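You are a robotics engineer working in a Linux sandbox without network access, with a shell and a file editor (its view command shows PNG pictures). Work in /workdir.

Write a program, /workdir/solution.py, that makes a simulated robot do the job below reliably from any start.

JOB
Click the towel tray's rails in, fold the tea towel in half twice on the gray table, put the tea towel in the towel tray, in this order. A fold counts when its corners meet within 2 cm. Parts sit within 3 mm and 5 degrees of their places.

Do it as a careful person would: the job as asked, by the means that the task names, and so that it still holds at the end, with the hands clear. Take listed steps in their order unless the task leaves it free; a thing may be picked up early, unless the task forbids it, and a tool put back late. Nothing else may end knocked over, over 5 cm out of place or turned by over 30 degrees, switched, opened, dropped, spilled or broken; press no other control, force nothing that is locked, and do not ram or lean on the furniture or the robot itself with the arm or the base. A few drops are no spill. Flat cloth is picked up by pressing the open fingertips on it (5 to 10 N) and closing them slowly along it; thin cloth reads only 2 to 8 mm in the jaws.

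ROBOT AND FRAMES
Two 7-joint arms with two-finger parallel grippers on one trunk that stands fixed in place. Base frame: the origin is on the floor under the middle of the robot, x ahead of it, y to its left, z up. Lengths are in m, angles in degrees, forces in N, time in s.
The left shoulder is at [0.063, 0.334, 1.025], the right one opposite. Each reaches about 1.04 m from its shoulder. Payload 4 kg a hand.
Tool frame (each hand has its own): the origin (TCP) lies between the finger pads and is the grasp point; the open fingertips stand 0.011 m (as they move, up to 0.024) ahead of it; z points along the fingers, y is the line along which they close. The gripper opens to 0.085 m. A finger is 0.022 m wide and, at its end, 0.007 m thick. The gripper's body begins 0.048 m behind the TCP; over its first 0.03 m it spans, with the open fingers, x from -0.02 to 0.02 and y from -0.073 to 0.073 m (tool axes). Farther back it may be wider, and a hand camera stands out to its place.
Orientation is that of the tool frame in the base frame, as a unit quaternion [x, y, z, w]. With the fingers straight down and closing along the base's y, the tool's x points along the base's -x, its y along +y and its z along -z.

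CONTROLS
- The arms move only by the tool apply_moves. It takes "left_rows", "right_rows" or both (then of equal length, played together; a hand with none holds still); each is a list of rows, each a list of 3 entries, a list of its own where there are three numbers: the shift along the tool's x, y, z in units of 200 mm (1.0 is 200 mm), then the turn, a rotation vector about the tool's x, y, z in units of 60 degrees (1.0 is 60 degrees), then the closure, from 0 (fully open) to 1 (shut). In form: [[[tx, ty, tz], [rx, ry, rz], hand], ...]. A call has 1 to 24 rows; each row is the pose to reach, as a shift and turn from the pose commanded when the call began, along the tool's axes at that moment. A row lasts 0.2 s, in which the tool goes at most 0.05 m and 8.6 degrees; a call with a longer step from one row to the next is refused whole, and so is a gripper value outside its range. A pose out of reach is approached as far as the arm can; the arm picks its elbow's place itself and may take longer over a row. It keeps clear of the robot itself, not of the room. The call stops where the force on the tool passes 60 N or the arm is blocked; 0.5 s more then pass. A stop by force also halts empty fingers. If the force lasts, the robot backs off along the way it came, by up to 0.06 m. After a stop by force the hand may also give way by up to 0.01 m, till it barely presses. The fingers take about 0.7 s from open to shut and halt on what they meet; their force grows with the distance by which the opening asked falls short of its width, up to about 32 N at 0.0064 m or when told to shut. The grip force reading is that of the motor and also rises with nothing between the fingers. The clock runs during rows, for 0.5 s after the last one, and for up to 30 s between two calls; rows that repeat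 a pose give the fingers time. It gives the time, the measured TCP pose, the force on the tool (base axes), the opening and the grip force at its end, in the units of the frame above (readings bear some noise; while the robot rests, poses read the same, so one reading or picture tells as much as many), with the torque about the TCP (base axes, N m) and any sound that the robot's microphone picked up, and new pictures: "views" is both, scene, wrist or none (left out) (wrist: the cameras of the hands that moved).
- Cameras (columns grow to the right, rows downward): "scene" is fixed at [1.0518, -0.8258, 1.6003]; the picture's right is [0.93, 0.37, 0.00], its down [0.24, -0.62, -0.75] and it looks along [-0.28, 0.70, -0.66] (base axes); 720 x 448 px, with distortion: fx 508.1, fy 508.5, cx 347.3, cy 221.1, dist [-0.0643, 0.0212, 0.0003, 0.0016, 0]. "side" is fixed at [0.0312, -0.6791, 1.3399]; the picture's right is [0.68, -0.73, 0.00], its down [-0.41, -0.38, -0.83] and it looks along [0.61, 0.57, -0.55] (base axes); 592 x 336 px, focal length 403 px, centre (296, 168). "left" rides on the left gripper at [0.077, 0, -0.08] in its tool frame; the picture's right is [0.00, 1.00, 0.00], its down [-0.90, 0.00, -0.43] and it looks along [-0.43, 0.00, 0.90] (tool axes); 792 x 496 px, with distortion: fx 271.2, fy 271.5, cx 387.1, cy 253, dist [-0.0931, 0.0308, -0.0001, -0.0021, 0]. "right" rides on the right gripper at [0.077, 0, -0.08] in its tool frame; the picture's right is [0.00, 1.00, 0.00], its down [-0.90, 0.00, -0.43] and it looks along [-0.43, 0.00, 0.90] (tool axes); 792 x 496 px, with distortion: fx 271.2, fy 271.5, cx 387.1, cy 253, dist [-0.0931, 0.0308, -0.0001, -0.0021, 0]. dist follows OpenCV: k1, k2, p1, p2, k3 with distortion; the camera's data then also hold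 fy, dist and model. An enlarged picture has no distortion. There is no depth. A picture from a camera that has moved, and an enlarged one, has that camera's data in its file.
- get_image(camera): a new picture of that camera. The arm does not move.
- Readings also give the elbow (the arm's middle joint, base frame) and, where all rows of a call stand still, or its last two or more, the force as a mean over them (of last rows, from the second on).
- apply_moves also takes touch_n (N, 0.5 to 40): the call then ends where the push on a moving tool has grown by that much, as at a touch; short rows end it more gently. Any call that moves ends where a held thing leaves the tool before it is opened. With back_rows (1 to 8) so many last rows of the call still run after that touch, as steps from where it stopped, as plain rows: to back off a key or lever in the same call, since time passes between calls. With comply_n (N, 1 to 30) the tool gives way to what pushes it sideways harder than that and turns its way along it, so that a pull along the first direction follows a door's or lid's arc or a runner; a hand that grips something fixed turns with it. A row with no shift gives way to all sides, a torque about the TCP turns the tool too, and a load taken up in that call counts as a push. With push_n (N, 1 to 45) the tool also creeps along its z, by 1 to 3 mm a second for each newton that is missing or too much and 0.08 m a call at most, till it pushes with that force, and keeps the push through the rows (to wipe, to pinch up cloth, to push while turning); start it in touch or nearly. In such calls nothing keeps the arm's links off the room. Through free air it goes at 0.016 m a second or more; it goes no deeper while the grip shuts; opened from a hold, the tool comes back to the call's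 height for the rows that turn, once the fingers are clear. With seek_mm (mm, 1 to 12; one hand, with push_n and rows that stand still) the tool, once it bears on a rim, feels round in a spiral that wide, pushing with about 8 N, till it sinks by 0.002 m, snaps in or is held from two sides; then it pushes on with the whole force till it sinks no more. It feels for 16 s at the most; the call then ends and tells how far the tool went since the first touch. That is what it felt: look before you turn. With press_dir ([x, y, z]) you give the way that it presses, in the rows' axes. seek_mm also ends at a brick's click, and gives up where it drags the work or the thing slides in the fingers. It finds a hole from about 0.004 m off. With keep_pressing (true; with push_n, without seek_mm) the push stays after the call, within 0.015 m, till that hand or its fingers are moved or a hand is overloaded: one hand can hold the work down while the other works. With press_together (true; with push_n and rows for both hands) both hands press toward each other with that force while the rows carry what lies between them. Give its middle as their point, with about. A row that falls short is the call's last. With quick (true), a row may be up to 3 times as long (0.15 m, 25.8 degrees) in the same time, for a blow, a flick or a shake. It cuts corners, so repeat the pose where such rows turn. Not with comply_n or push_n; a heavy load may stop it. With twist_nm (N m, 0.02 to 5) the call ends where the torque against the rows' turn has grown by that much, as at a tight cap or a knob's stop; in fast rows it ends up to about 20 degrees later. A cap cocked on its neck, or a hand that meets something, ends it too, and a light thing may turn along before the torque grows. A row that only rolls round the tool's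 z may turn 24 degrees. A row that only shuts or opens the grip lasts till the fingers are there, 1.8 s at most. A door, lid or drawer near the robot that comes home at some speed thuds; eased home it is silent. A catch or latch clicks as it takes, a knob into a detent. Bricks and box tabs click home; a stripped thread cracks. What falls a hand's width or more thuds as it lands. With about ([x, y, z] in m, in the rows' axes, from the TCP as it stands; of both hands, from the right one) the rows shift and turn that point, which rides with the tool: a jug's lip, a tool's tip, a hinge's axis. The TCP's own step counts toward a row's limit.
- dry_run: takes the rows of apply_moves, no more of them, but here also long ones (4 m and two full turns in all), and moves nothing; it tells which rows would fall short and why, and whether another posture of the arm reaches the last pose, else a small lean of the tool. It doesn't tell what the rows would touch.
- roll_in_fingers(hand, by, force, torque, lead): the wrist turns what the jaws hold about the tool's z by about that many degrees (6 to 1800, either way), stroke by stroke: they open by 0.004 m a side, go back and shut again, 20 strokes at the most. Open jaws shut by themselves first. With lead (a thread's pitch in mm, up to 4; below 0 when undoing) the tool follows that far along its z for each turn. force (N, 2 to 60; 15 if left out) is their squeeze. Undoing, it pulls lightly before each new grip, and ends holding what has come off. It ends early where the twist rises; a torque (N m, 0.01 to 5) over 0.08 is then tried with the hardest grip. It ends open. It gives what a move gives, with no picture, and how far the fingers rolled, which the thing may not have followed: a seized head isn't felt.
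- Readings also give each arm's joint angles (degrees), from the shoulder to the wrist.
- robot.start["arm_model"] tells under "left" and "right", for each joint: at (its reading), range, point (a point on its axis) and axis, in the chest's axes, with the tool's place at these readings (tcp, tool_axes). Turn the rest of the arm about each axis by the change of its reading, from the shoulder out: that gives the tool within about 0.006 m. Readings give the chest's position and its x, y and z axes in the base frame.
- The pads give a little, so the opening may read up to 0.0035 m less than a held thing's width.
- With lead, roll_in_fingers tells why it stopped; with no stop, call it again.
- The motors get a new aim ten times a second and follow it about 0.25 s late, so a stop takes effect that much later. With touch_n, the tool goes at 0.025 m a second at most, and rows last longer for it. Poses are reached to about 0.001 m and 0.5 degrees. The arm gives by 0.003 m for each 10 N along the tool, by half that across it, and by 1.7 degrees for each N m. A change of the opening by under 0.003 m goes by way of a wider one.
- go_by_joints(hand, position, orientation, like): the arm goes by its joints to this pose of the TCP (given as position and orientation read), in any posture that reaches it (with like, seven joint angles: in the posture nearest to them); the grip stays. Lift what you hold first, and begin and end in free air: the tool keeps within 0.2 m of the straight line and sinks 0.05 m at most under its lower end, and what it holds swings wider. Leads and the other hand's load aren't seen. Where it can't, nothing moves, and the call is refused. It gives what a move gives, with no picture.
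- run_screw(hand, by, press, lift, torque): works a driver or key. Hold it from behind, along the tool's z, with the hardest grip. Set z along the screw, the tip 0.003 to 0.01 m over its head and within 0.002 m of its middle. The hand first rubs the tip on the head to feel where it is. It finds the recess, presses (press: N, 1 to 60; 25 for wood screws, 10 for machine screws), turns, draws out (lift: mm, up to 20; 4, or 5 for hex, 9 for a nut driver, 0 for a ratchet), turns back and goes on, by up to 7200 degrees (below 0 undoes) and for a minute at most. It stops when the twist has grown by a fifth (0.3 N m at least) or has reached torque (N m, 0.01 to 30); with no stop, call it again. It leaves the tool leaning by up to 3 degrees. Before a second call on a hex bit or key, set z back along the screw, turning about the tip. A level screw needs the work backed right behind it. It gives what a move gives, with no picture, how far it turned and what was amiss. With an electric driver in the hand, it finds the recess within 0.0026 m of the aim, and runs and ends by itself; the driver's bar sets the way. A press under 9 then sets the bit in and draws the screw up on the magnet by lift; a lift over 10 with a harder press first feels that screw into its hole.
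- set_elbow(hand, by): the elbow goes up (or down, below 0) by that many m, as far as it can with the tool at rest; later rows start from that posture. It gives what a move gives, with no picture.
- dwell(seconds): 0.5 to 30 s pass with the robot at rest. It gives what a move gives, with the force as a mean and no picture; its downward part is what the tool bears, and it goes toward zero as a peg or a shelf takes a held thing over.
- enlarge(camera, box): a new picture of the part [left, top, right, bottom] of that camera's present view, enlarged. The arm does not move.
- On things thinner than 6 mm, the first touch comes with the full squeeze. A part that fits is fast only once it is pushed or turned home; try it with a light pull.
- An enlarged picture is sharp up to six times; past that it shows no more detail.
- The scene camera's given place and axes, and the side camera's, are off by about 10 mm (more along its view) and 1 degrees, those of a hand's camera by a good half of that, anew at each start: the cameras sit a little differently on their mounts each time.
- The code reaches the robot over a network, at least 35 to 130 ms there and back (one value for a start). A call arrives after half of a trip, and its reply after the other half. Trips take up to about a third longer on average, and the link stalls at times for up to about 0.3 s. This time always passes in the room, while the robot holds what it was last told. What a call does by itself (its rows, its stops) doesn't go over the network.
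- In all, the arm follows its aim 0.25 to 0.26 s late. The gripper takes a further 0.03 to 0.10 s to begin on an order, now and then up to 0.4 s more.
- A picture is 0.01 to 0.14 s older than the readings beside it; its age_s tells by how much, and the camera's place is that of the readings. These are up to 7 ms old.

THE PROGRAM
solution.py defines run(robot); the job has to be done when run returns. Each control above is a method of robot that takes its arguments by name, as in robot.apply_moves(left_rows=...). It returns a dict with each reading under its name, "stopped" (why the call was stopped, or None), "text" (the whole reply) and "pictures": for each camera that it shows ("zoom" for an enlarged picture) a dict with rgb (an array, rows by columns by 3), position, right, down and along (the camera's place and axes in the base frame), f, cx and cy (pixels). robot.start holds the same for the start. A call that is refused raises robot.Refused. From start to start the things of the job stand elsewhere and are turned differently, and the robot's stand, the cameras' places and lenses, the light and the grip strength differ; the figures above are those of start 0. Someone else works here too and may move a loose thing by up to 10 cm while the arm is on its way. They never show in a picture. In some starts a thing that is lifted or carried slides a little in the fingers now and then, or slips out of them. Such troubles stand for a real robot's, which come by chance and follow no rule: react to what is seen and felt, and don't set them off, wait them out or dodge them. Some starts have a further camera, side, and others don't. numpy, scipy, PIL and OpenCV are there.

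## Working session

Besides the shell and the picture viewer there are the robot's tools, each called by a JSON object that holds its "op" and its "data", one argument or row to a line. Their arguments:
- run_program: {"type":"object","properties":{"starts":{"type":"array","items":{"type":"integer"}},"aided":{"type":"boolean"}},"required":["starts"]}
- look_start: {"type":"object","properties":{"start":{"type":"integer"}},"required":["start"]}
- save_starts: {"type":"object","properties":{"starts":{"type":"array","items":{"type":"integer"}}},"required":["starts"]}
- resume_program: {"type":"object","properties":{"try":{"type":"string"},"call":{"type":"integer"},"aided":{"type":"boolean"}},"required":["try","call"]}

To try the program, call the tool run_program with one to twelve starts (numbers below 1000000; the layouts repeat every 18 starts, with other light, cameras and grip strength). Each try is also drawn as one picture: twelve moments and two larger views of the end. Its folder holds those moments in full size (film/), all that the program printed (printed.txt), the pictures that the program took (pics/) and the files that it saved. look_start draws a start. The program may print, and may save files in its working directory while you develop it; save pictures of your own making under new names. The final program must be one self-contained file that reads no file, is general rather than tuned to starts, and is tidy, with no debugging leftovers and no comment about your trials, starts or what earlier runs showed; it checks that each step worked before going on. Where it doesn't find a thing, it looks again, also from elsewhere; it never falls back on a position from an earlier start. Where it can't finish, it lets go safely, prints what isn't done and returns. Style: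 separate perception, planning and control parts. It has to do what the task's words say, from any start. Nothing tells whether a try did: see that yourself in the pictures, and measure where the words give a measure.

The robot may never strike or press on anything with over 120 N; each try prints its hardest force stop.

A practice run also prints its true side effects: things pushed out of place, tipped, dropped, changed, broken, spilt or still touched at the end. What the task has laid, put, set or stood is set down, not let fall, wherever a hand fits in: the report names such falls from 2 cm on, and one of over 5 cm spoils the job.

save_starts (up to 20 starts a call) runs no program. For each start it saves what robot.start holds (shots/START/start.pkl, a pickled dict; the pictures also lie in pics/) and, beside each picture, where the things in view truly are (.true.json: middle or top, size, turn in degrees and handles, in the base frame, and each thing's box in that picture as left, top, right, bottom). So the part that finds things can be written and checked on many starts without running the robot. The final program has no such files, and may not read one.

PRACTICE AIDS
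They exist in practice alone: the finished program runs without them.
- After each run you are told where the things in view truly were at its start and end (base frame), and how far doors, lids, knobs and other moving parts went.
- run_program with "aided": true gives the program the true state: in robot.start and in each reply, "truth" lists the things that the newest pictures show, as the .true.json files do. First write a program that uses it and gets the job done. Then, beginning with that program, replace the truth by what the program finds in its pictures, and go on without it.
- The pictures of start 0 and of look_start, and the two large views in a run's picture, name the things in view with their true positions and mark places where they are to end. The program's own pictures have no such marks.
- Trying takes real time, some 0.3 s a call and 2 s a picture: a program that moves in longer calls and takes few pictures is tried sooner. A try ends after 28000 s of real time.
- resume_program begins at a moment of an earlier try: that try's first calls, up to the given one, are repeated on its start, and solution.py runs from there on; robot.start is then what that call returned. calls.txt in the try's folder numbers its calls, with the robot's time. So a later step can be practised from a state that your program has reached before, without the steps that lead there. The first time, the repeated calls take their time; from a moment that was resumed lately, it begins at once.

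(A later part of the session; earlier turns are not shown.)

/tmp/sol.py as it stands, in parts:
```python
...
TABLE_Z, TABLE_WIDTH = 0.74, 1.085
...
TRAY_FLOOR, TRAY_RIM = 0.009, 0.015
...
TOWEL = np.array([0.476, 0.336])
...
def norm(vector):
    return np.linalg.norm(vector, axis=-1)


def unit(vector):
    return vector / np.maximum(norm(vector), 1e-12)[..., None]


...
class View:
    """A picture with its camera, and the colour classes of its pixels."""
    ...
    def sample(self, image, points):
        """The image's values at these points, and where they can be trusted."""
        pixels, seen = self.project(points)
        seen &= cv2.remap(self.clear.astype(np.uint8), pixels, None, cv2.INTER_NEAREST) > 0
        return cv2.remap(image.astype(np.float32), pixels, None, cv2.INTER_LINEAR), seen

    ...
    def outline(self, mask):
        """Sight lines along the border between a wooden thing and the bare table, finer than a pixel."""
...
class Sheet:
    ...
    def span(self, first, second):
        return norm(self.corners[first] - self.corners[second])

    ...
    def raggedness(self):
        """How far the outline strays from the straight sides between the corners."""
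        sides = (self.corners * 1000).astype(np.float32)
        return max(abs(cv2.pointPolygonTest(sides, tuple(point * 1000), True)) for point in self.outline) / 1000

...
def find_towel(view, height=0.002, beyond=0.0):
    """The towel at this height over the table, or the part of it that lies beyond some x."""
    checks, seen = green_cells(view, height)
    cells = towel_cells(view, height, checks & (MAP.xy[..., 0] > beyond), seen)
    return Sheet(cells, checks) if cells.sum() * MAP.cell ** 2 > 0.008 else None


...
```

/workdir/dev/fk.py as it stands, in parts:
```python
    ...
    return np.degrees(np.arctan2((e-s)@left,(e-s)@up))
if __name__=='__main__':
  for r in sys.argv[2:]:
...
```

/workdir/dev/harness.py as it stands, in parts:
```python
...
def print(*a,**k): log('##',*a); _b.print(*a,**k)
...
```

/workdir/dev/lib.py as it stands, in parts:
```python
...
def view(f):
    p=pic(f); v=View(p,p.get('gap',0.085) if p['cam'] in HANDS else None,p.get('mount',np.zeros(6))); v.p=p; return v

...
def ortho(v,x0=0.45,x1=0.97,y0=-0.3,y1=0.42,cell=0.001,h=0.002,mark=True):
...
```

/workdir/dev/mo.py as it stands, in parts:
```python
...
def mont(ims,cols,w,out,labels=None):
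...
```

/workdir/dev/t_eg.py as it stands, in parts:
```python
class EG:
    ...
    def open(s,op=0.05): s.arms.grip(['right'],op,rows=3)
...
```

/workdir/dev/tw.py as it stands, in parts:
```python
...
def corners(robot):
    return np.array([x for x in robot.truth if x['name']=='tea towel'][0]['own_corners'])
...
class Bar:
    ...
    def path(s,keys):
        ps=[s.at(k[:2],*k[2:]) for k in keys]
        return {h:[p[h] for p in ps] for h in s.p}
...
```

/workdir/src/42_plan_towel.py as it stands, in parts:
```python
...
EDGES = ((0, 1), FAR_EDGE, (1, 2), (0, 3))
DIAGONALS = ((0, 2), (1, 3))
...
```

```bash
cd /workdir; cat src/74_towel.py; cat pm; for r in 2016 271820 866027 2017; do echo $r; ls runs/116_start$r/pics | grep png | tail -40 | tr '\n' ' '; echo; done
```

```text
class TowelHandling:
    """Looks at the towel, takes hold of it, slides it and lays it down."""

    LAYER_GAP = 0.0012
    SHELF_OPENING, SLIT = 0.05, 0.008

    def __init__(self, bench):
        self.bench, self.arms = bench, bench.arms

    def look(self, xy, height, hand="left", yaw=0.0, level=0.002):
        """The towel as seen from above. The camera follows it if it is not at this place."""
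        bench = self.bench
        for shift in (0.2, -0.4, 0.0):
            bench.travel({hand: overhead_pose(hand, xy, height, yaw), other_hand(hand): parking_pose(other_hand(hand))},
                         opening=FULL_OPENING, rest=3)
            sheet = find_towel(self.arms.look(hand), level)
            if sheet is not None and (norm(sheet.middle - xy) < 0.3 * height or not shift):
                return sheet
            xy = xy + [0, shift] if sheet is None else sheet.middle
        raise Trouble("the towel was not found")

    def far_end(self):
        """The middle of the strip's end beyond the raised hands.

        It is told from the open side, on the left, since the folded side stands up. The right camera sees that side best.
        """
        from_left, from_right = (find_towel(self.arms.look(hand, masked=False), beyond=self.arms.aim[hand].position[0] + 0.09)
                                 for hand in HANDS)
        if from_left is None or from_right is None:
            raise Trouble("the towel's far end was not found")
        return (from_left.far_left()[0] + from_right.far_left()[0]) / 2, from_right.far_left()[1] - STRIP[1] / 2

    def check_hold(self, hands, layers=1):
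        if min(self.arms.gap(hand) for hand in hands) < 0.5 * layers * self.LAYER_GAP:
            raise Trouble("the fingers have no hold of the towel")

    def propped(self, hand):
        """Whether a fold stands crosswise in the jaws and keeps them from shutting."""
        return self.arms.gap(hand) > 4.1 * self.LAYER_GAP

    def pinch(self, left, right, flat_sheet=None):
        """Gather a pleat that runs through two places, one for each hand. Gives the hanger."""
        arms, line = self.arms, unit(left - right)
        camera_side = -line if norm(left - right) > 0.3 else line
        self.bench.come_down({"left": (left, hand_axes(angle_of(camera_side))),
                              "right": (right, hand_axes(angle_of(-camera_side)))}, PLEAT, 0.006)
        if flat_sheet and not all(flat_sheet.matches(arms.look(hand)) for hand in HANDS):
            raise Trouble("the towel has moved")
        widths = [*[PLEAT] * 4, *np.linspace(PLEAT, 0, 9), 0]
        arms.press_along({hand: [(arms.aim[hand].backed(tip_length(width) - tip_length(PLEAT)), width) for width in widths]
                          for hand in HANDS}, 6)
        self.check_hold(HANDS, 2)
        ease = 0.0015 * np.append(line, 0)
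        return Hanger({"left": arms.pose("left").moved(-ease), "right": arms.pose("right").moved(ease)},
                      above((left + right) / 2, 0.002), angle_of(line))

    def stroke(self, strokes):
        plan = share_strokes(strokes, self.bench.table)
        if plan:
            self.bench.drag(plan, 0.012)

    def lift(self, hanger, stations, step=0.022):
        self.arms.move(hanger.through(stations), step=step, rest=3)
        self.check_hold(hanger.poses)

    def lay(self, hanger, stations):
        self.arms.move(hanger.through(stations), step=0.015)
        self.arms.grip(hanger.poses, 0.028, rows=4)

    def lift_off(self, hands):
        self.arms.withdraw({hand: self.arms.aim[hand].moved([0.015, 0, 0.06]) for hand in hands})

    def bear_on(self, places, opening):
        self.bench.come_down(places, opening, 0.007)
        self.shove({hand: [self.arms.aim[hand]] * 4 for hand in places})

    def shove(self, paths):
        self.arms.press_along({hand: [(pose, self.arms.opening[hand]) for pose in path] for hand, path in paths.items()}, 7)

    def slide(self, places, opening, *legs):
        """Press the fingertips on the towel at their places, and move it through legs of (pivot, shift, turn)."""
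        self.bear_on(places, opening)
        for leg in legs:
            self.shove({hand: sliding(self.arms.aim[hand], *leg) for hand in places})
        self.arms.rise(places)

    def pat(self, xy):
        self.slide({"left": (xy, hand_axes(0, 10))}, 0.0)

    def brush(self, tray):
        """Turn back the top layer's hem, which may flop over as it comes off the rail."""
        start, *path = way_over_hem(tray, PLEAT)
        self.bench.travel({"right": start}, opening=PLEAT)
        self.arms.try_move({"right": path}, step=0.006, touch_n=4)
        self.arms.rise(["right"])

    def slide_packet(self, middle, shift, turn):
        self.slide(packet_hold(middle, -turn / 2), 0.08, (middle, shift, turn))

    def _shelve(self, hanger, stations):
        """Paths that lead the lower fingertips of the opened hands through these stations."""
        return {hand: [on_lower_pad(pose, self.SHELF_OPENING) for pose in path]
                for hand, path in hanger.through(stations).items()}

    def _bite(self, poses, opening=0.0):
        """Lower the upper fingers toward the lower ones, which stay where they are."""
        self.arms.play({hand: [(on_lower_pad(pose, width), width) for width in np.linspace(self.SHELF_OPENING, opening, 8)]
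                        for hand, pose in poses.items()})

    def _bite_taut(self, pose):
        """Bite the packet's fold. The jaws first draw along it nearly shut, since slack in one half would skew it."""
        self._bite({"right": pose}, self.SLIT)
        drawn = [pose.moved(-back * np.append(heading(PACKET_TURN), 0)) for back in (0.003, 0.006, 0.009, 0.009)]
        self.arms.play({"right": [(on_lower_pad(step, self.SLIT), self.SLIT) for step in drawn]
                        + [(on_lower_pad(drawn[-1], self.SLIT / 2), 0.0)] * 5})

    def take_corners(self, sheet):
        """Take the corners of the strip's overhanging end. Gives the hanger and its station."""
        arms = self.arms
        hanger, stations = jaws_at_corners(sheet.between(0, 1)[1], self.bench.table)
        self.bench.park(*HANDS)
        for hand in HANDS:
            arms.assume(hand, sideways_pose(hand), arms.SIDEWAYS)
        arms.move({hand: [pose] for hand, pose in hanger.at(*stations[0]).items()}, opening=self.SHELF_OPENING)
        arms.move(self._shelve(hanger, stations), step=0.015, rest=2)
        self._bite(hanger.at(*stations[-1]))
        self.check_hold(HANDS, 3)
        return hanger, stations[-1]

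    def take_at_edge(self, sheet):
        """Slide the packet's fold off the table into the right hand's waiting jaws. Gives the hanger and its station."""
        arms, bench = self.arms, self.bench
        fold = sheet.between(0, 1)
        hanger, stations = jaws_at_edge(fold[1], bench.table)
        bench.park(*HANDS)
        bench.travel(hanger.at(*stations[0]), opening=self.SHELF_OPENING)
        arms.place("right", *self._shelve(hanger, stations)["right"])
        self.bear_on({"left": (fold + [0.13, 0], hand_axes(-PACKET_TURN / 2))}, 0.08)
        self.shove({"left": edging(arms.aim["left"], fold, stations[-1][0] - 0.046)})
        self._bite_taut(hanger.at(*stations[-1])["right"])
        if self.propped("right"):
            self.shove({"left": sliding(arms.aim["left"], fold, 0.009 * heading(PACKET_TURN), 0)})
        arms.rise(["left"])
        bench.park("left")
        self.check_hold(["right"], 4)
        return hanger, stations[-1]

    def let_go(self):
        """Lay what the hands still hold on the table, and take them away."""
        arms, table = self.arms, self.bench.table
        holding = [hand for hand in HANDS if arms.opening[hand] == 0 and arms.gap(hand) > self.LAYER_GAP / 2
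                   and arms.aim[hand].position[2] > TABLE_Z + 0.04]
        with suppress(Trouble):
            if holding:
                ahead = max(0, table.front + 0.12 - min(arms.aim[hand].position[0] for hand in holding))
                arms.try_move({hand: [arms.aim[hand].moved([ahead, 0, 0])] for hand in holding}, step=0.02, touch_n=8)
                arms.try_move({hand: [arms.aim[hand].raised(TABLE_Z + 0.04 - arms.aim[hand].position[2])]
                               for hand in holding}, step=0.02, touch_n=5)
        self.bench.clear_hands()


class TowelFolding:
    """Spreads the towel, folds it to a strip and then to a packet, and lays that in the tray.

    For the first fold the towel is lifted along its middle line, so that its halves hang together.
    A pinch from above gets only the top layer, so after that the towel is taken where it overhangs the table.
    """

    ATTEMPTS = 6
    FLATNESS = (0.008, 0.009, 0.011, 0.013)

    def __init__(self, bench):
        self.bench, self.arms, self.hands = bench, bench.arms, TowelHandling(bench)
        self.step = self._fold_lengthwise

    def run(self):
        for _ in range(self.ATTEMPTS):
            try:
                while self.step:
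                    self.step()
                break
            except Trouble as trouble:
                print(f"Towel: {trouble}; looking again.")
                self.hands.let_go()
        else:
            raise Trouble("the towel is not in the tray" if self.step == self._put_in_tray else "it is not folded twice")
        self._check_tray()

    def _ahead(self, distance):
        """The place in the towel's lane that lies this far from the table's front edge."""
        return np.array([self.bench.table.front + distance, towel_lane(self.bench.tray)])

    def _strip_place(self):
        table = self.bench.table
        return np.array([table.front - OVERHANG + TOWEL[0] / 2, strip_lane(self.bench.tray, table)])

    def _go_back(self, step, reason):
        self.step = step
        return Trouble(reason)

    def _turn_back(self):
        """Undo the quarter turn, so that the open side of the first fold faces the robot again."""
        sheet = self.hands.look(self._ahead(0.21), 0.43)
        leg = (sheet.middle, self._ahead(0.16) - sheet.middle, 90 - sheet.yaw)
        if min(sheet.span(0, 3), sheet.span(1, 2)) > 0.85 * TOWEL[0]:
            self.hands.slide(strip_holds(sheet.middle, sheet.yaw), 0.0, leg)
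        else:
            self.hands.slide_packet(*leg)
        self.step = self._unfold

    def _unfold(self):
        self.step = self._fold_lengthwise
        self._shake_out(self.hands.look(self._ahead(0.21), 0.43))

    def _shake_out(self, sheet):
        """Hang the towel from its near corners, so that what is turned over drops open.

        A doubled towel is pinched farther in, to get the top layer alone. Only an open one is let go over
        the table's edge, which opens the held corners too.
        """
        hands, doubled = self.hands, sheet.area < 0.7 * TOWEL.prod()
        hanger = hands.pinch(*(sheet.inside(corner + [0.055 if doubled else 0.03, 0], 0.035 if doubled else 0.024)
                               for corner in sheet.corners[:2]))
        laying = way_back(*self._ahead(0), over_edge=not doubled)
        hands.lift(hanger, way_up(hanger, laying[0]))
        hands.lay(hanger, laying)
        self.arms.rise(HANDS)

    def _swing_end_off_table(self, sheet, end):
        """Slide the towel round till one end hangs off the table and drops open, and back by more, since it lags."""
        sheet, goal = sheet.facing(-90 * end), self._ahead(0.092) + [0, 0.02]
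        far, middle, near = (sheet.between(2, 3) - back * heading(sheet.yaw) for back in (0.04, TOWEL[0] / 2, 0.308))
        self.hands.slide(turning_holds(far, near), 0.0, (middle, goal - middle, -sheet.yaw), (goal, [0.045, 0], -100 * end))

    def _drop_open(self, sheet, end):
        if end:
            self._swing_end_off_table(sheet, end)
        else:
            self._shake_out(sheet)

    def _spread(self):
        """Pull the corners apart. If that does not make the towel flat, let it drop open and pull again."""
        place, tried, sheet = self._ahead(0.035 + TOWEL[1] / 2), [], None
        for tolerance in self.FLATNESS:
            if sheet:
                tried.append(tucked_end(sheet, tried))
                self._drop_open(sheet, tried[-1])
            spreading = Spreading(rectangle(place, TOWEL), tolerance, FAR_EDGE if tried else None)
            while not spreading.done(sheet := self.hands.look(place + [0.01, 0], 0.43)):
                if spreading.stuck(sheet):
                    break
                self.hands.stroke(spreading.next_strokes(sheet))
            else:
                return sheet
        raise Trouble("the towel would not lie flat")

    def _fold_lengthwise(self):
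        hands, sheet = self.hands, self._spread()
        left, right = sheet.between(0, 3), sheet.between(1, 2)
        inset = 0.014 * unit(left - right)
        hanger = hands.pinch(left - inset, right + inset, sheet)
        laying = way_ahead_over_edge(*self._ahead(0))
        hands.lift(hanger, way_up(hanger, laying[0]))
        hands.lay(hanger, laying)
        self.step = self._turn_strip
        hands.lift_off(HANDS)

    def _slide_end_over_edge(self, sheet):
        """Slide the strip so that it points straight ahead and overhangs the table. Tells whether it had to.

        An end that droops or rides up on something falsifies the strip's length, and its place by half of that.
        The turn is made nearer to the robot, where the far end can't catch on what stands at the back.
        """
        near, far, spine = sheet.side(0, 1), sheet.side(2, 3), sheet.midline(0.65)
        yaw = angle_of(spine - sheet.midline(0.12))
        middle = spine + heading(yaw) * (heading(yaw) @ ((near + far) / 2 - spine))
        shift, doubt = self._strip_place() - middle, abs(TOWEL[0] - norm(far - near)) / 2
        amiss = abs(yaw) > 2.5 or abs(shift[0]) > 0.005 + doubt or abs(shift[1]) > 0.02
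        if amiss:
            run_up = np.array([0.045, 0])
            self.hands.slide(strip_holds(middle, yaw), 0.0, (middle, shift - run_up, -yaw), (middle, run_up, 0))
        return amiss

    def _turn_strip(self):
        """Check the first fold, draw the strip straight by its ends if need be, and give it a quarter turn."""
        place = self._ahead(0.128)
        for _ in range(3):
            sheet = self.hands.look(place + [0.02, 0], 0.33)
            if lies_flat(sheet, STRIP, 0.018) and norm(sheet.middle - place) < 0.04:
                self.step = self._fold_across
                self._slide_end_over_edge(sheet.facing(90))
                return
            self.hands.stroke([(end + 0.03 * unit(sheet.middle - end), place + [0, side * (TOWEL[0] / 2 - 0.026)])
                               for end, side in ((sheet.between(0, 3), 1), (sheet.between(1, 2), -1))])
        raise self._go_back(self._unfold, "the corners of the first fold do not meet")

    def _strip_at_edge(self):
        for _ in range(4):
            sheet = self.hands.look(self._strip_place() - [0.027, 0], 0.36, yaw=-90)
            if not lies_flat(sheet, STRIP[::-1] - [0.01, 0.01], 0.07):
                break
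            if not self._slide_end_over_edge(sheet):
                return sheet
        raise self._go_back(self._turn_back, "the strip does not lie straight")

    def _fold_across(self):
        hands, sheet = self.hands, self._strip_at_edge()
        hanger, station = hands.take_corners(sheet)
        lifting = way_up_from_edge(station)
        hands.lift(hanger, lifting, step=0.015)
        laying = way_onto_end(*hands.far_end())
        hands.lay(hanger, lifting[-1:] + laying[:-1])
        self.step = self._put_in_tray
        self.arms.try_move(hanger.through(laying[-2:]), step=0.012)
        self.bench.park(*HANDS)

    def _as_packet(self, xy, tolerance, **how):
        """The towel, if it looks folded twice. Its outline is too large or askew unless its corners meet."""
        sheets = (self.hands.look(xy + [0, shift], 0.33, **how) for shift in (0, 0.03, -0.03))
        return next((sheet for sheet in sheets if lies_flat(sheet, PACKET, tolerance)), None)

    def _packet_at_edge(self):
        """Check the second fold, and slide the packet till that fold lies along the table's front edge."""
        goal = np.array([self.bench.table.front + 0.005 + PACKET[1] / 2, 0.08])
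        for _ in range(4):
            sheet = self._as_packet(goal + [0.06, -0.02], 0.02)
            if sheet is None:
                raise self._go_back(self._turn_back, "the corners of the second fold do not meet")
            if abs(sheet.yaw) < 4 and abs(sheet.middle[0] - goal[0]) < 0.012 and abs(sheet.middle[1] - goal[1]) < 0.03:
                return sheet
            self.hands.slide_packet(sheet.middle, goal - sheet.middle, -sheet.yaw)
        raise Trouble("the towel would not slide to the table's edge")

    def _put_in_tray(self):
        bench, hands = self.bench, self.hands
        sheet = self._packet_at_edge()
        hands.pat(sheet.inside(sheet.corners[3], 0.012))
        hanger, station = hands.take_at_edge(sheet)
        lifting = way_off_edge(station, bench.tray.xy[1])
        hands.lift(hanger, lifting)
        bench.locate_tray_from_left()
        hands.lay(hanger, lifting[-1:] + way_into_tray(bench.tray, bench.table))
        self.step = None
        hands.lift_off(["right"])
        hands.brush(bench.tray)

    def _check_tray(self):
        tray = self.bench.tray
        sheet = self._as_packet(tray.xy + [0.02, 0], 0.013, hand="right", level=TRAY_FLOOR + 0.004)
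        if sheet is None:
            raise Trouble("its outline is uneven, so its corners may not meet")
        if tray.distance(sheet.outline).max() > -SLOT_INSET:
            raise Trouble("the towel hangs over a rail")


#!/usr/bin/env python
# pm COLS WIDTH file... : montage of plain pictures
import sys; sys.path.insert(0,'/workdir/dev')
from lib import *
fs=sys.argv[3:]
mo.mont([cv2.imread(f) for f in fs],int(sys.argv[1]),int(sys.argv[2]),'/workdir/v/m.png',[f.split('/')[-3][9:]+' '+f.split('/')[-1][:-4] for f in fs])
2016
042_left.png 044_left.png 047_left.png 049_left.png 052_left.png 056_right.png 058_right.png 061_right.png 088_right.png 109_left.png 134_right.png 136_right.png 163_right.png 166_left.png 189_right.png 192_right.png 218_right.png 222_left.png 245_right.png 247_right.png 272_right.png 290_right.png 293_left.png 299_left.png 306_left.png 313_left.png 320_left.png 326_left.png 337_left.png 344_left.png 347_left.png 348_right.png 358_left.png 369_left.png 380_left.png 381_right.png 392_left.png 400_left.png 423_left.png 434_right.png 
271820
098_right.png 100_right.png 102_right.png 104_right.png 128_right.png 130_right.png 132_right.png 157_right.png 176_left.png 201_right.png 203_right.png 229_right.png 232_left.png 256_right.png 258_right.png 284_right.png 287_left.png 311_right.png 313_right.png 337_right.png 355_right.png 357_left.png 364_left.png 370_left.png 378_left.png 387_left.png 397_left.png 409_left.png 415_left.png 419_left.png 420_right.png 431_left.png 442_left.png 452_left.png 453_right.png 464_left.png 466_left.png 475_left.png 499_left.png 510_right.png 
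866027
038_right.png 042_left.png 044_left.png 047_left.png 049_left.png 052_left.png 056_right.png 058_right.png 061_right.png 088_right.png 109_left.png 134_right.png 136_right.png 162_right.png 164_right.png 167_right.png 191_right.png 194_left.png 219_right.png 221_right.png 246_right.png 264_right.png 266_left.png 273_left.png 280_left.png 287_left.png 294_left.png 305_left.png 312_left.png 316_left.png 317_right.png 328_left.png 339_left.png 351_left.png 352_right.png 363_left.png 365_left.png 374_left.png 399_left.png 410_right.png 
2017
049_left.png 052_left.png 056_right.png 059_right.png 061_right.png 089_right.png 110_left.png 135_right.png 137_right.png 165_right.png 168_left.png 191_right.png 194_right.png 217_right.png 221_left.png 245_right.png 247_right.png 272_right.png 290_right.png 292_left.png 299_left.png 305_left.png 312_left.png 321_left.png 332_left.png 338_left.png 345_left.png 351_left.png 355_left.png 356_right.png 367_left.png 378_left.png 396_left.png 405_left.png 406_right.png 417_left.png 419_left.png 429_left.png 453_left.png 464_right.png 
```

```bash
cd /workdir; cat dev/lib.py | head -60; ls runs/116_start2016; cat runs/116_start2016/printed.txt | tail -20; ls runs | tail -50 | tr '\n' ' '; cat runs/116_start2016/pics/344_left.json; nproc
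```

```text
import sys,pickle,glob,os,time,importlib
src=''.join(open(f).read() for f in sorted(glob.glob('/workdir/src/*.py')))
open('/tmp/sol.py','w').write(src); sys.path[:0]=['/tmp','/workdir/dev']
from sol import *
import sol, mo
np.set_printoptions(precision=3,suppress=True,linewidth=200)
def pic(f):
    p=pickle.load(open(f,'rb'))
    if p['rgb'].ndim<3: p['rgb']=cv2.imdecode(p['rgb'],1)[:,:,::-1].copy()
    return p
def view(f):
    p=pic(f); v=View(p,p.get('gap',0.085) if p['cam'] in HANDS else None,p.get('mount',np.zeros(6))); v.p=p; return v

def truth_towel(v):
    for x in v.p.get('truth') or []:
        if x['name']=='tea towel': return x
def ortho(v,x0=0.45,x1=0.97,y0=-0.3,y1=0.42,cell=0.001,h=0.002,mark=True):
    X,Y=np.meshgrid(np.arange(x1,x0,-cell),np.arange(y1,y0,-cell),indexing='ij')
    px,seen=v.project(np.dstack([X,Y,np.full_like(X,TABLE_Z+h)]))
    im=cv2.remap(v.p['rgb'][:,:,::-1],px,None,cv2.INTER_CUBIC)*seen[...,None].astype(np.uint8)
    im=np.ascontiguousarray(im)
    t=truth_towel(v)
    if t and mark:
        for i,c in enumerate(t['own_corners']):
            c=np.array(c); c=v.origin+(c-v.origin)*(TABLE_Z+h-v.origin[2])/(c[2]-v.origin[2])
            p=(int(round((y1-c[1])/cell)),int(round((x1-c[0])/cell))); cv2.circle(im,p,4,(0,0,255),1,cv2.LINE_AA); cv2.putText(im,str(i),(p[0]+5+8*(i%2),p[1]-5+10*(i//2)),0,0.4,(255,0,0),1,cv2.LINE_AA)
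    return im
calls.txt
film
film.png
pics
printed.txt
solution.py
Done: the rails are clicked in and the towel lies in the tray, folded twice.
109_start1102 109_start1103 109_start1104 109_start1105 109_start1106 109_start1107 109_start1108 109_start1109 109_start1115 109_start26 110_start1109 111_start1101 111_start1110 111_start1111 111_start1112 111_start1113 111_start1114 111_start1116 111_start1117 111_start1119 111_start1122 111_start1125 111_start1127 112_start1101 113_start1101 114_start1101 115_start2000 115_start2001 115_start2002 115_start2003 115_start2004 115_start2005 115_start2006 115_start2007 115_start2008 115_start2009 115_start2010 115_start2015 116_start141415 116_start2011 116_start2012 116_start2013 116_start2014 116_start2016 116_start2017 116_start271820 116_start314162 116_start577215 116_start693147 116_start866027 {"position": [0.6977, 0.08, 1.1666], "right": [0.0004, -1.0, 0.0047], "down": [-0.9385, 0.0012, 0.3453], "along": [-0.3453, -0.0045, -0.9385], "f": 271.2, "cx": 387.1, "cy": 253.0, "fy": 271.5, "dist": [-0.0931, 0.0308, -0.0001, -0.0021, 0], "model": "radial", "age_s": 0.029}2
```

```bash
cd /workdir; cat > dev/flatpics.py <<'E'
from lib import *
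import json,re
def load(f):
    p=json.load(open(f[:-4]+'.json')); p['rgb']=cv2.imread(f)[:,:,::-1].copy(); v=View(p,0.085); v.p=p; return v
def seq(run):
    fs=sorted(glob.glob(run+'/pics/*.png')); fs=[f for f in fs if re.match(r'\d+_(left|right)',os.path.basename(f))]
    n=[int(os.path.basename(f).split('_')[0]) for f in fs]
    for i in range(1,len(fs)-1):
        if n[i]>200 and 'left' in fs[i] and 'right' in fs[i+1] and n[i+1]==n[i]+1 and n[i]-n[i-1]<=5: return fs,i-1
if __name__=='__main__':
    ims=[];lab=[]
    for r in sorted(glob.glob('/workdir/runs/11[56]_*')):
        fs,i=seq(r); v=load(fs[i]); s=find_towel(v); c=s.corners[1]
        im=ortho(v,c[0]-0.02,c[0]+0.08,c[1]-0.02,c[1]+0.08,0.0004,mark=False); cv2.circle(im,(200,200),3,(0,0,255),1)
        ims.append(im); lab.append(r.split('start')[1])
        print(lab[-1],os.path.basename(fs[i]),[round(1000*norm(s.outline-c).min(),1) for c in s.corners],[round(1000*s.span(*p)) for p in EDGES+DIAGONALS],round(s.raggedness()*1000,1))
    mo.mont(ims,6,250,'/workdir/v/m.png',lab)
E
python3 dev/flatpics.py
```

```text
2000 875_left.png [np.float64(7.4), np.float64(2.5), np.float64(5.9), np.float64(4.8)] [469, 476, 339, 337, 584, 578] 9.8
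2001 335_left.png [np.float64(5.4), np.float64(7.1), np.float64(5.5), np.float64(4.8)] [478, 486, 345, 343, 596, 588] 5.9
2002 395_left.png [np.float64(4.4), np.float64(8.9), np.float64(3.6), np.float64(5.3)] [468, 465, 331, 333, 572, 572] 9.6
2003 606_left.png [np.float64(4.3), np.float64(7.1), np.float64(6.0), np.float64(6.8)] [479, 484, 337, 346, 591, 590] 7.9
2004 339_left.png [np.float64(7.4), np.float64(4.6), np.float64(4.3), np.float64(5.6)] [460, 465, 334, 334, 580, 561] 9.4
2005 383_left.png [np.float64(6.0), np.float64(5.7), np.float64(4.9), np.float64(5.5)] [467, 473, 338, 339, 585, 573] 6.9
2006 339_left.png [np.float64(4.2), np.float64(8.8), np.float64(5.2), np.float64(5.1)] [464, 472, 335, 336, 580, 571] 9.6
2007 400_left.png [np.float64(5.1), np.float64(6.9), np.float64(5.0), np.float64(7.6)] [470, 471, 334, 335, 578, 577] 5.9
2008 480_left.png [np.float64(8.0), np.float64(6.8), np.float64(3.9), np.float64(4.4)] [487, 477, 340, 345, 594, 589] 5.8
2009 317_left.png [np.float64(4.8), np.float64(6.5), np.float64(4.5), np.float64(6.3)] [469, 472, 334, 334, 580, 574] 6.7
2010 340_left.png [np.float64(4.4), np.float64(6.9), np.float64(6.5), np.float64(6.7)] [483, 483, 345, 343, 593, 593] 6.1
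2015 347_left.png [np.float64(5.9), np.float64(7.9), np.float64(6.5), np.float64(6.5)] [482, 471, 344, 338, 588, 584] 7.5
141415 337_left.png [np.float64(6.3), np.float64(4.3), np.float64(4.4), np.float64(5.3)] [476, 481, 344, 345, 597, 583] 9.1
2011 344_left.png [np.float64(4.2), np.float64(6.4), np.float64(3.9), np.float64(9.3)] [475, 470, 335, 337, 579, 581] 7.6
2012 342_left.png [np.float64(6.7), np.float64(5.7), np.float64(6.1), np.float64(5.8)] [475, 468, 337, 332, 580, 576] 5.8
2013 309_left.png [np.float64(2.9), np.float64(7.0), np.float64(3.8), np.float64(7.8)] [468, 477, 335, 339, 576, 586] 5.7
2014 923_left.png [np.float64(5.6), np.float64(7.8), np.float64(4.1), np.float64(6.2)] [473, 472, 336, 337, 582, 577] 6.8
2016 344_left.png [np.float64(5.8), np.float64(8.4), np.float64(4.3), np.float64(6.3)] [482, 490, 351, 351, 605, 595] 9.6
2017 351_left.png [np.float64(3.1), np.float64(7.3), np.float64(2.6), np.float64(8.7)] [466, 466, 325, 327, 565, 573] 7.8
271820 415_left.png [np.float64(6.7), np.float64(9.2), np.float64(5.0), np.float64(5.9)] [478, 490, 350, 348, 599, 594] 9.3
314162 729_left.png [np.float64(5.1), np.float64(5.9), np.float64(4.5), np.float64(5.0)] [474, 469, 332, 342, 583, 576] 7.2
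577215 307_left.png [np.float64(5.8), np.float64(7.8), np.float64(5.8), np.float64(6.5)] [467, 473, 335, 335, 581, 573] 7.0
693147 702_left.png [np.float64(5.8), np.float64(0.0), np.float64(4.6), np.float64(5.5)] [461, 476, 340, 340, 589, 569] 10.9
866027 312_left.png [np.float64(7.7), np.float64(9.2), np.float64(5.1), np.float64(3.5)] [477, 478, 341, 342, 594, 580] 5.8
```

View /workdir/v/m.png

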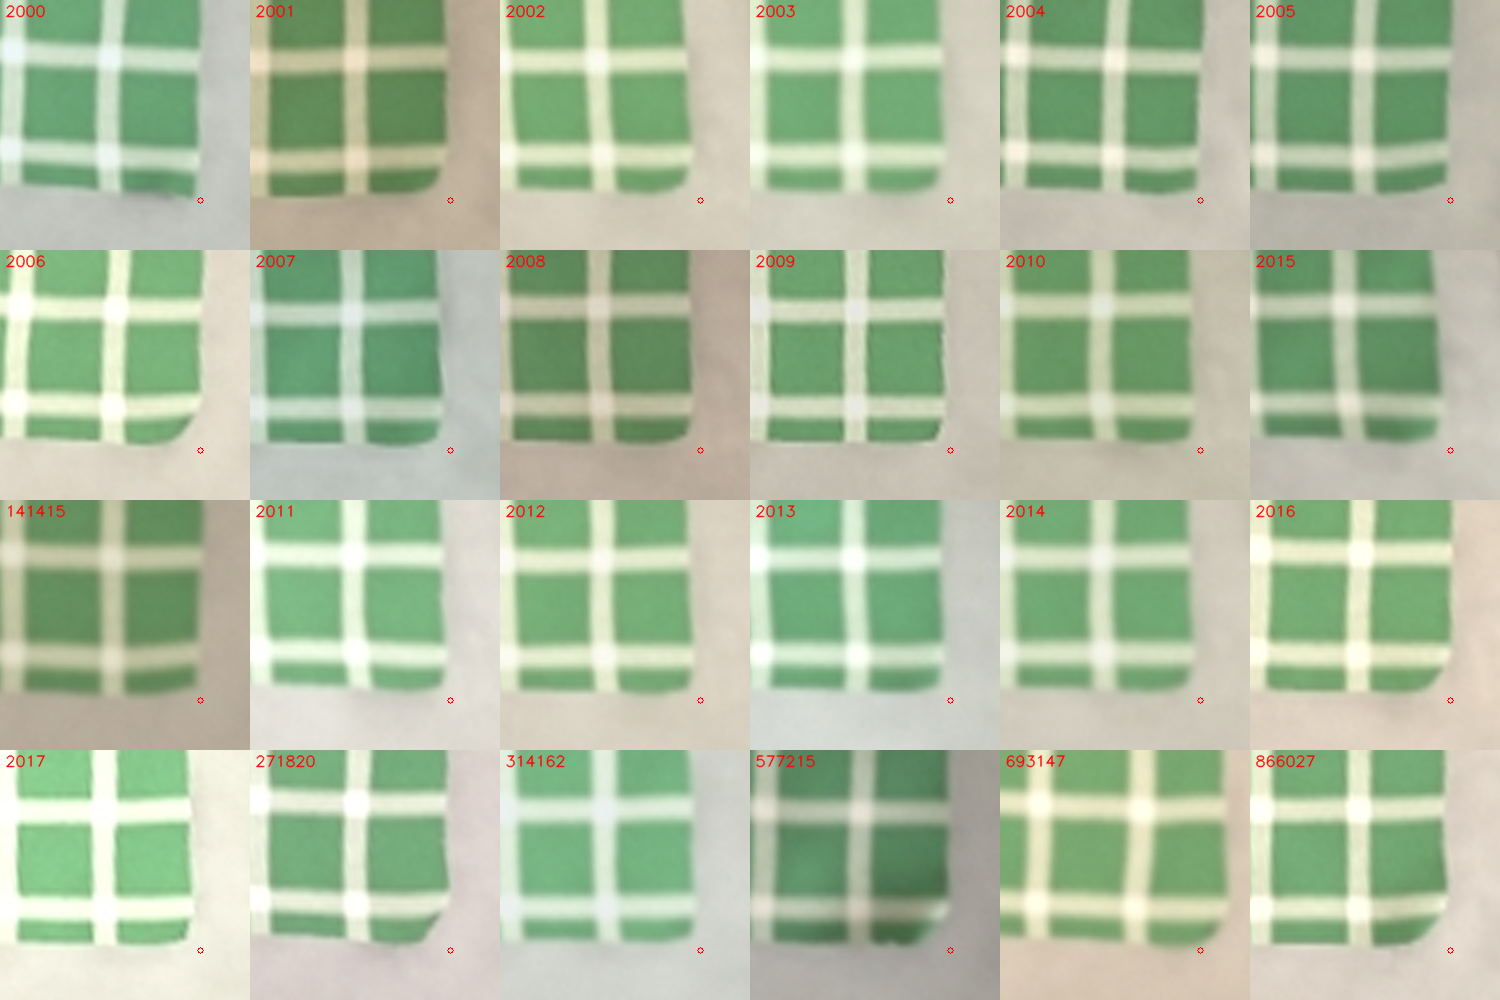

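```bash
cd /workdir; cat > dev/fp2.py <<'E'
from flatpics import *
ims=[];lab=[]
for n in '116_start2016 116_start271820 116_start866027 115_start2006 116_start577215 116_start693147 116_start2012'.split():
    r='/workdir/runs/'+n
    fs,i=seq(r); v=load(fs[i]); s=find_towel(v); c=s.corners[1]
    ims.append(ortho(load(fs[i-1]),c[0]-0.06,c[0]+0.08,c[1]-0.04,c[1]+0.1,0.00056,mark=False))
    ims.append(ortho(load(fs[i+2]),c[0]-0.02,c[0]+0.08,c[1]-0.02,c[1]+0.08,0.0004,mark=False))
    v=load(fs[i+3]); s=find_towel(v); c=s.corners[1]
    ims.append(ortho(v,c[0]-0.02,c[0]+0.08,c[1]-0.02,c[1]+0.08,0.0004,mark=False))
    v=load(fs[i+4]); s=find_towel(v); c=s.corners[0]
    ims.append(ortho(v,c[0]-0.02,c[0]+0.08,c[1]-0.08,c[1]+0.02,0.0004,mark=False))
    v=load(fs[-2]); 
    v=load(fs[-3]); s=find_towel(v); c=s.corners[3]
    ims.append(ortho(v,c[0]-0.08,c[0]+0.02,c[1]-0.08,c[1]+0.02,0.0004,mark=False))
    v=load(fs[-1]); s=find_towel(v,TRAY_FLOOR+0.004); c=s.corners[0]
    ims.append(ortho(v,c[0]-0.02,c[0]+0.08,c[1]-0.08,c[1]+0.02,0.0004,h=TRAY_FLOOR+0.004,mark=False))
    lab+=[n[9:]+' '+k for k in ('before','pinch','strip','turned','packet','tray')]
mo.mont(ims,6,230,'/workdir/v/m.png',lab)
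E
python3 dev/fp2.py; cat tws; ./tws 111_start1127; grep -n -i "corner" runs/111_start1127/printed.txt | head -30
```

```text
#!/usr/bin/env python
import sys,re,ast,numpy as np
for r in sys.argv[1:]:
    L=open(f'/workdir/runs/{r}/log.txt').read().split('\n'); c=None; out=[]; n=0; pulls=[]; last=''
    for l in L:
        m=re.search(r'towel (\[\[.*\]\]) open (\S+)',l)
        if m: c=np.array(ast.literal_eval(m[1])); op=m[2]
        if 'get_image' in l: k=l.split()[0]
        if l.startswith('pull'): pulls.append(re.sub(r'[^0-9]','',l[4:])+('s' if 'sweep' in l else '')+('!' if 'False' in l else ''))
        if l.startswith(('JAWS','far')): out.append('\n     '+l.replace(' ','')+('' if c is None else ' true '+str(np.round(c*1000).astype(int).tolist()).replace(' ','')))
        if l.startswith('match'): out.append('m%.2f'%float(l.split()[-1]))
        if l.startswith('## Towel'): out.append('\n  '+l)
        if l.startswith('sheet'):
            f=int(l.split()[1]); sp=re.search(r'\]\] (\[.*)',l)[1]
            if c is None: t=''
            elif f==0: t='open '+op
            elif f==1: D=np.linalg.norm(c[:,None]-c,axis=2)+np.eye(4); t='gap %d'%(1000*D.min(1).max())
            else: t='gap %d '%(1000*np.linalg.norm(c[:,None]-c,axis=2).max())+str(np.round((c-c[1])*1000).astype(int).tolist()).replace(' ','')
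            s=f'\n  p{k} f{f} {sp} {t}'
            if f==0: last=s
            else:
                if last: out.append('\n  '+' '.join(pulls)+last); last=''; pulls=[]
                out.append(s)
    print(r,*out,' '.join(pulls),last)
111_start1127 m0.94 m0.96 
  32 01 12 32 01 0s 32
  p274 f0 [0.472 0.479 0.341 0.341 0.588 0.582] rag 0.008 open 1.0 
  p289 f1 [0.471 0.476 0.174 0.175 0.511 0.498] rag 0.013 gap 12 
  p299 f1 [0.173 0.185 0.426 0.428 0.454 0.472] rag 0.012 gap 15 
     JAWS[0.0024,0.0023] true [[917,12,743],[488,8,741],[479,19,742],[917,10,741]] 
     far[0.761,-0.059] true [[764,24,743],[518,7,969],[517,19,980],[763,22,741]] 
  p322 f2 [0.177 0.173 0.243 0.245 0.301 0.299] rag 0.005 gap 16 [[8,11,-9],[0,0,0],[7,9,4],[5,9,-11]] 
  p331 f2 [0.174 0.171 0.243 0.247 0.3   0.299] rag 0.006 gap 15 [[8,10,-9],[0,0,0],[7,8,4],[5,8,-11]] 
     JAWSpat true [[737,163,743],[726,150,749],[736,162,751],[734,161,741]] 
     JAWS0.0042 true [[650,223,743],[643,208,748],[649,222,750],[648,221,741]] 
  p362 f2 [0.165 0.167 0.237 0.236 0.288 0.29 ] rag 0.005 gap 20 [[-18,10,4],[0,0,0],[-14,11,-1],[-16,9,8]]  
```

View /workdir/v/m.png

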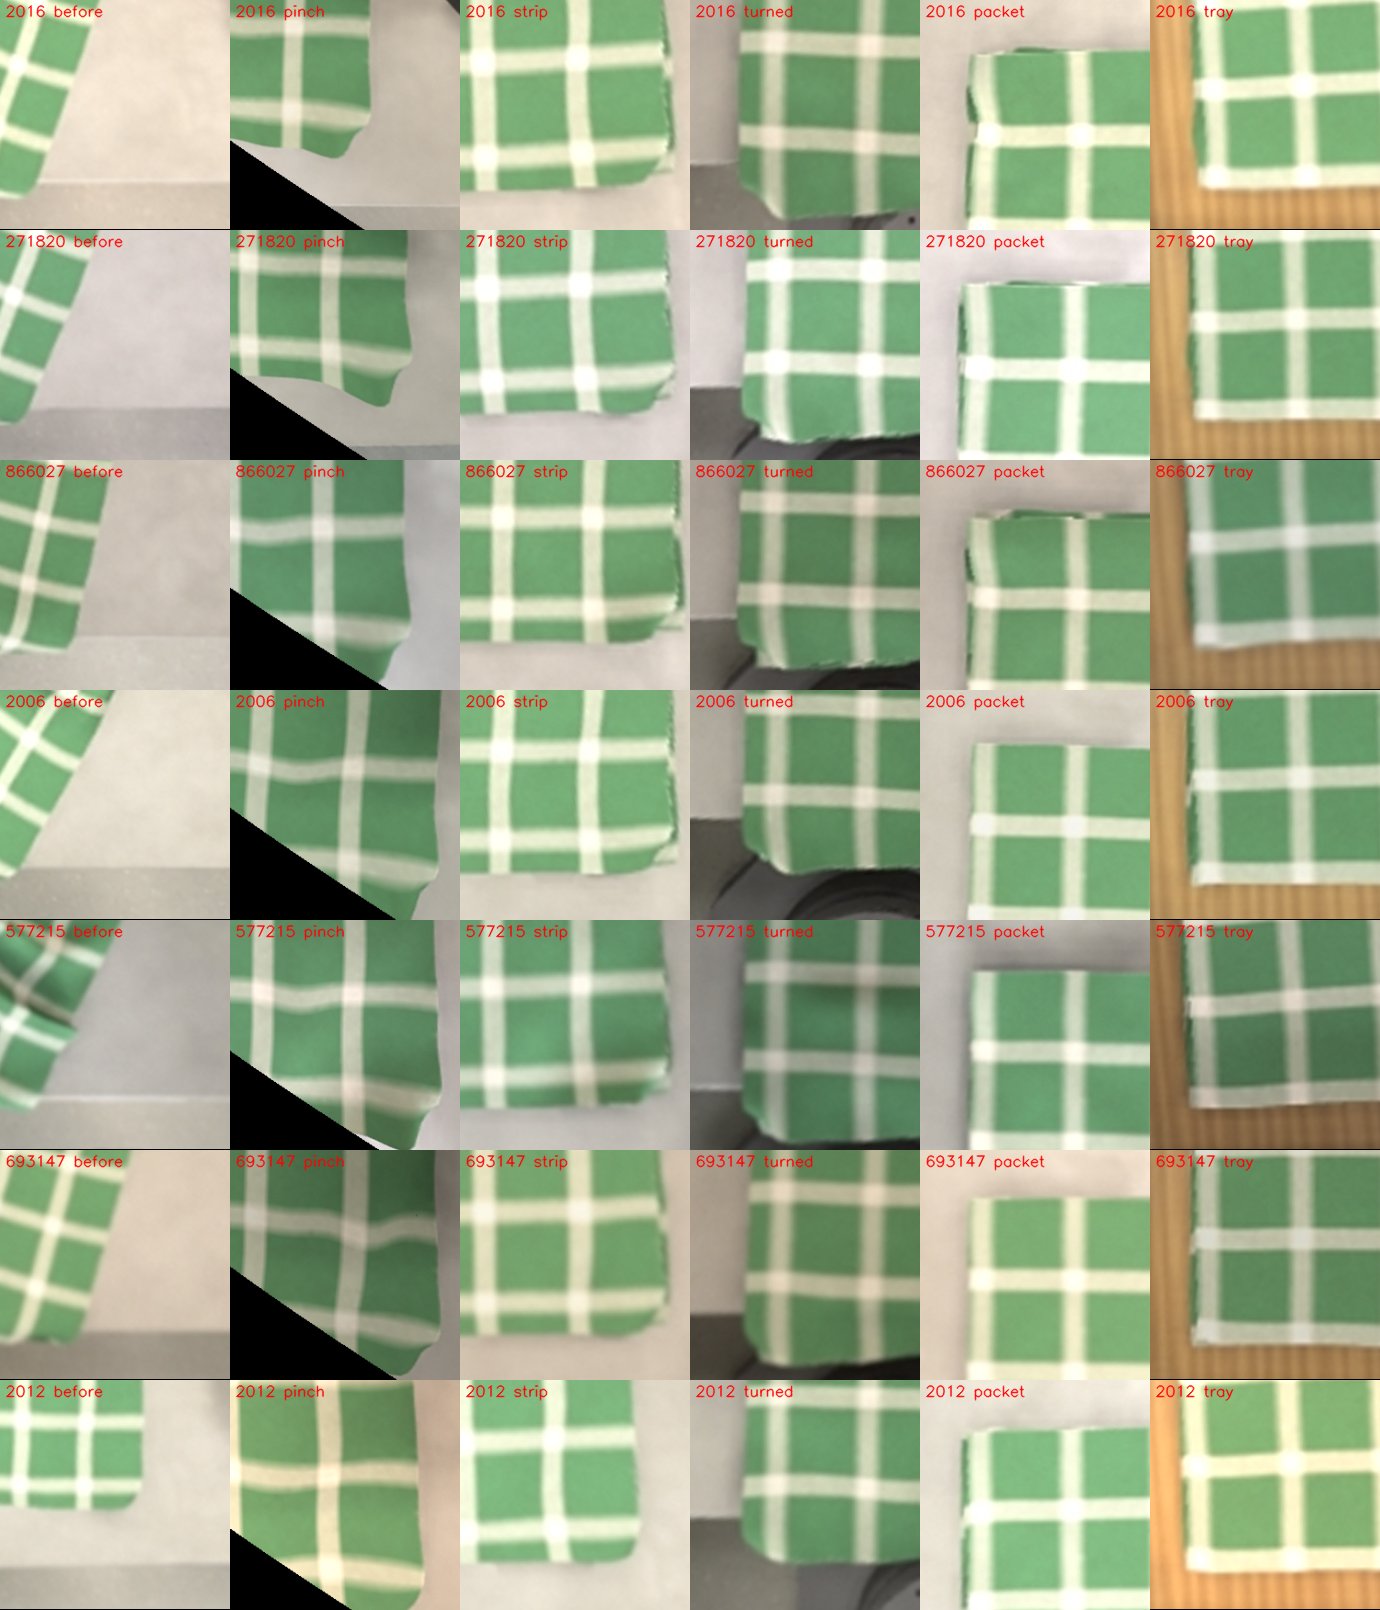

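```bash
cd /workdir; cat > dev/ch.py <<'E'
from flatpics import *
def chamfer(v,s,k=1):
    c=s.corners[k]; 
    i=np.argmin(norm(s.outline-c)); n=len(s.outline)
    u=unit(s.outline[(i-30)%n]-s.outline[(i-10)%n]); w=unit(s.outline[(i+30)%n]-s.outline[(i+10)%n])
    A,B=np.meshgrid(np.arange(-0.02,0.06,0.001),np.arange(-0.02,0.06,0.001),indexing='ij')
    P=c+A[...,None]*u+B[...,None]*w
    g=v.sample(v.greenness,np.dstack([P,np.full_like(A,TABLE_Z+0.002)]))[0]>0.55
    g=ndimage.binary_opening(g)
    a,b=A[g],B[g]
    return 1000*((a+b).min()-a[b<0.04].min()-b[a<0.04].min())
if __name__=='__main__':
  if sys.argv[1]=='clean':
    for r in sorted(glob.glob('/workdir/runs/11[56]_*')):
        fs,i=seq(r); out=[]
        for j in (i-2,i-1,i,i+3):
            try: v=load(fs[j]); s=find_towel(v); out.append('%4.0f(%.2f)'%(chamfer(v,s),s.area/TOWEL.prod()))
            except Exception as e: out.append('   x')
        print(r.split('start')[1].rjust(7),*out,flush=True)
  else:
    for r in sys.argv[1:]:
        if not os.path.exists(r+'/log.txt'): continue
        out=[]
        for l in open(r+'/log.txt'):
            if 'get_image' in l: k=l.split()[0]
            if l.startswith('pull'): out.append(re.sub(r'[^0-9]','',l[4:])+('s' if 'sweep' in l else '')+('!' if 'False' in l else ''))
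            if l.startswith('sheet'):
                f=int(l.split()[1])
                if f>1: break
                try:
                    v=view(glob.glob(r+'/**/*%s*.pkl'%k,recursive=True)[0]); s=find_towel(v)
                    out.append('[%s%.0f]'%('S' if f else '',chamfer(v,s)) if f or s.area>0.8*TOWEL.prod() else '.')
                except Exception as e: out.append('x')
                if f: break
        print(r.split('/')[-1],*out,flush=True)
E
ls runs/111_start1127 | head -5; (timeout 100 python3 dev/ch.py clean > /tmp/c.txt &  timeout 100 python3 dev/ch.py runs/111_* runs/109_* > /tmp/h.txt; wait); cat /tmp/c.txt /tmp/h.txt; ls dev/t_*; cat mk
```

```text
calls.txt
film
film.png
log.txt
p004_scene.pkl
   2000   10(0.91)    3(0.69)    3(0.99)    2(0.50)
   2001   25(0.91)    4(0.82)   10(1.03)   11(0.53)
   2002   13(0.77)   14(0.95)    9(0.96)    8(0.49)
   2003    5(0.77)   14(1.01)    9(1.02)    9(0.53)
   2004   10(0.85)    6(0.71)    3(0.95)   10(0.49)
   2005    7(0.94)    2(0.78)    6(0.98)    9(0.51)
   2006   16(0.93)    9(0.72)   13(0.97)   14(0.49)
   2007    6(0.71)    9(0.97)    6(0.97)   10(0.49)
   2008   11(0.72)   13(1.01)    7(1.02)    9(0.52)
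   2009    3(0.69)    8(0.96)    8(0.96)   10(0.49)
   2010    6(0.77)   14(1.02)    5(1.03)    9(0.53)
   2015    2(0.72)   16(1.00)    7(1.00)   11(0.51)
 141415    6(0.98)    4(0.81)    5(1.02)    9(0.53)
   2011    1(0.73)   15(0.95)    7(0.98)    7(0.49)
   2012    4(0.77)    9(0.96)    7(0.97)    8(0.49)
   2013    8(0.74)    6(0.97)    6(0.98)    6(0.50)
   2014    5(0.77)   10(0.97)    9(0.98)   10(0.50)
   2016   26(0.95)    3(0.83)   12(1.05)   14(0.55)
   2017   13(0.93)    8(0.94)    8(0.93)    6(0.46)
 271820   15(0.94)    3(0.83)   12(1.04)   12(0.54)
 314162    4(0.73)   10(0.97)    6(0.98)    8(0.51)
 577215   25(0.87)    8(0.69)   11(0.97)   12(0.49)
 693147   17(0.93)    3(0.78)   12(0.99)   15(0.51)
 866027   16(0.96)    3(0.81)   14(1.01)   16(0.52)
111_start1101 . 01 . 32 . 12 [22] 01 [9] 32 [10] 0s . 32 [9] 02 [10] 01 [7] 32 [6] 0s . 32 [7] [S6]
111_start1110 . 01 . 32 [23] 12 [27] 01 [23] 32 [27] 0s . 32 [10] 01 [7] [S8]
111_start1111 . 01 . 32 [30] 12 [24] 01 [25] 0s . 32 [6] [S14]
111_start1112 . 01 . 32 [24] 12 [17] 01 [25] 0s . 32 [11] 01 [5] [S8]
111_start1113 . 01 . 32 [5] [S8]
111_start1114 . 01 . 32 [23] 12 [19] 01 [26] 0s [2] 32 [11] 01 [6] 12 [5] [S8]
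111_start1116 . 01 . 32 [27] 12 [19] 01 [23] 0s . 32 [1] 01 [2] 0s . 32 [16] 01 [9] [S10]
111_start1117 . 32 . 01 [23] 12 [21] 32 [22] 01 [19] 13 [18] 0s . 32 [12] [S12]
111_start1119 . 01 . 32 . 12 [17] 32 [17] 0s . 32 [8] 01 [7] [S10]
111_start1122 . 01 . 12 . 32 . 01 [13] 32 [17] 0s [4] 32 [4] [S6]
111_start1125 . 32 . 01 [17] 12 [13] 32 [14] 0s . 32 [12] 01 [6] [S6]
111_start1127 . 32 . 01 [19] 12 [20] 32 [19] 01 [16] 0s . 32 [12] [S17]
109_start1100 . 01 . 32 [22] 12 [28] 01 [19] 32 [24] 0s . 32 [15] [S15]
109_start1101
109_start1102 . 01 . 32 [24] 12 [23] 01 [26] 0s . 32 [14] [S17]
109_start1103 . 01 . 32 [27] 12 [22] 01 [26] 0s . 32 [13] 01 [6] [S7]
109_start1104 . 01 . 32 . 01 [6] 32 [5] [S8]
109_start1105 . 01 . 32 [19] 12 . 01 [7] 32 [8] 0s . 32 [5] [S7]
109_start1106 . 01 . 32 [26] 12 [19] 01 [5] 2s . 32 [7] 01 [3] 0s [7] 32 [13] [S12]
109_start1107 . 01 . 32 [23] 12 [25] 01 [27] 0s . 32 [12] [S17]
109_start1108 . 01 . 32 [20] 12 [23] 01 [23] 32 [23] 0s . 32 [12] 01 [5] 13 [4] [S7]
109_start1109 . 32 . 01 [20] 12 [15] 32 [15] 0s . 32 [12] [S15]
109_start1115 . 01 . 32 [23] 12 [20] 01 [24] 32 [16] 0s . 32 [14] 01 [8] [S11]
109_start26 . 01 . 32 [20] 12 [25] 01 [24] 0s . 32 [14] 01 [8] [S10]
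dev/t_all.py
dev/t_diag.py
dev/t_e6.py
dev/t_eg.py
dev/t_f2.py
dev/t_f2b.py
dev/t_flick.py
dev/t_lay.py
dev/t_one.py
dev/t_pin.py
dev/t_rails.py
dev/t_spread.py
dev/t_trace.py
dev/t_tray.py
dev/t_tug.py
#!/bin/bash
# mk < test code : sources + logging harness + test code
cd /workdir; cat src/*.py dev/harness.py - > solution.py; python -c "import solution"
```

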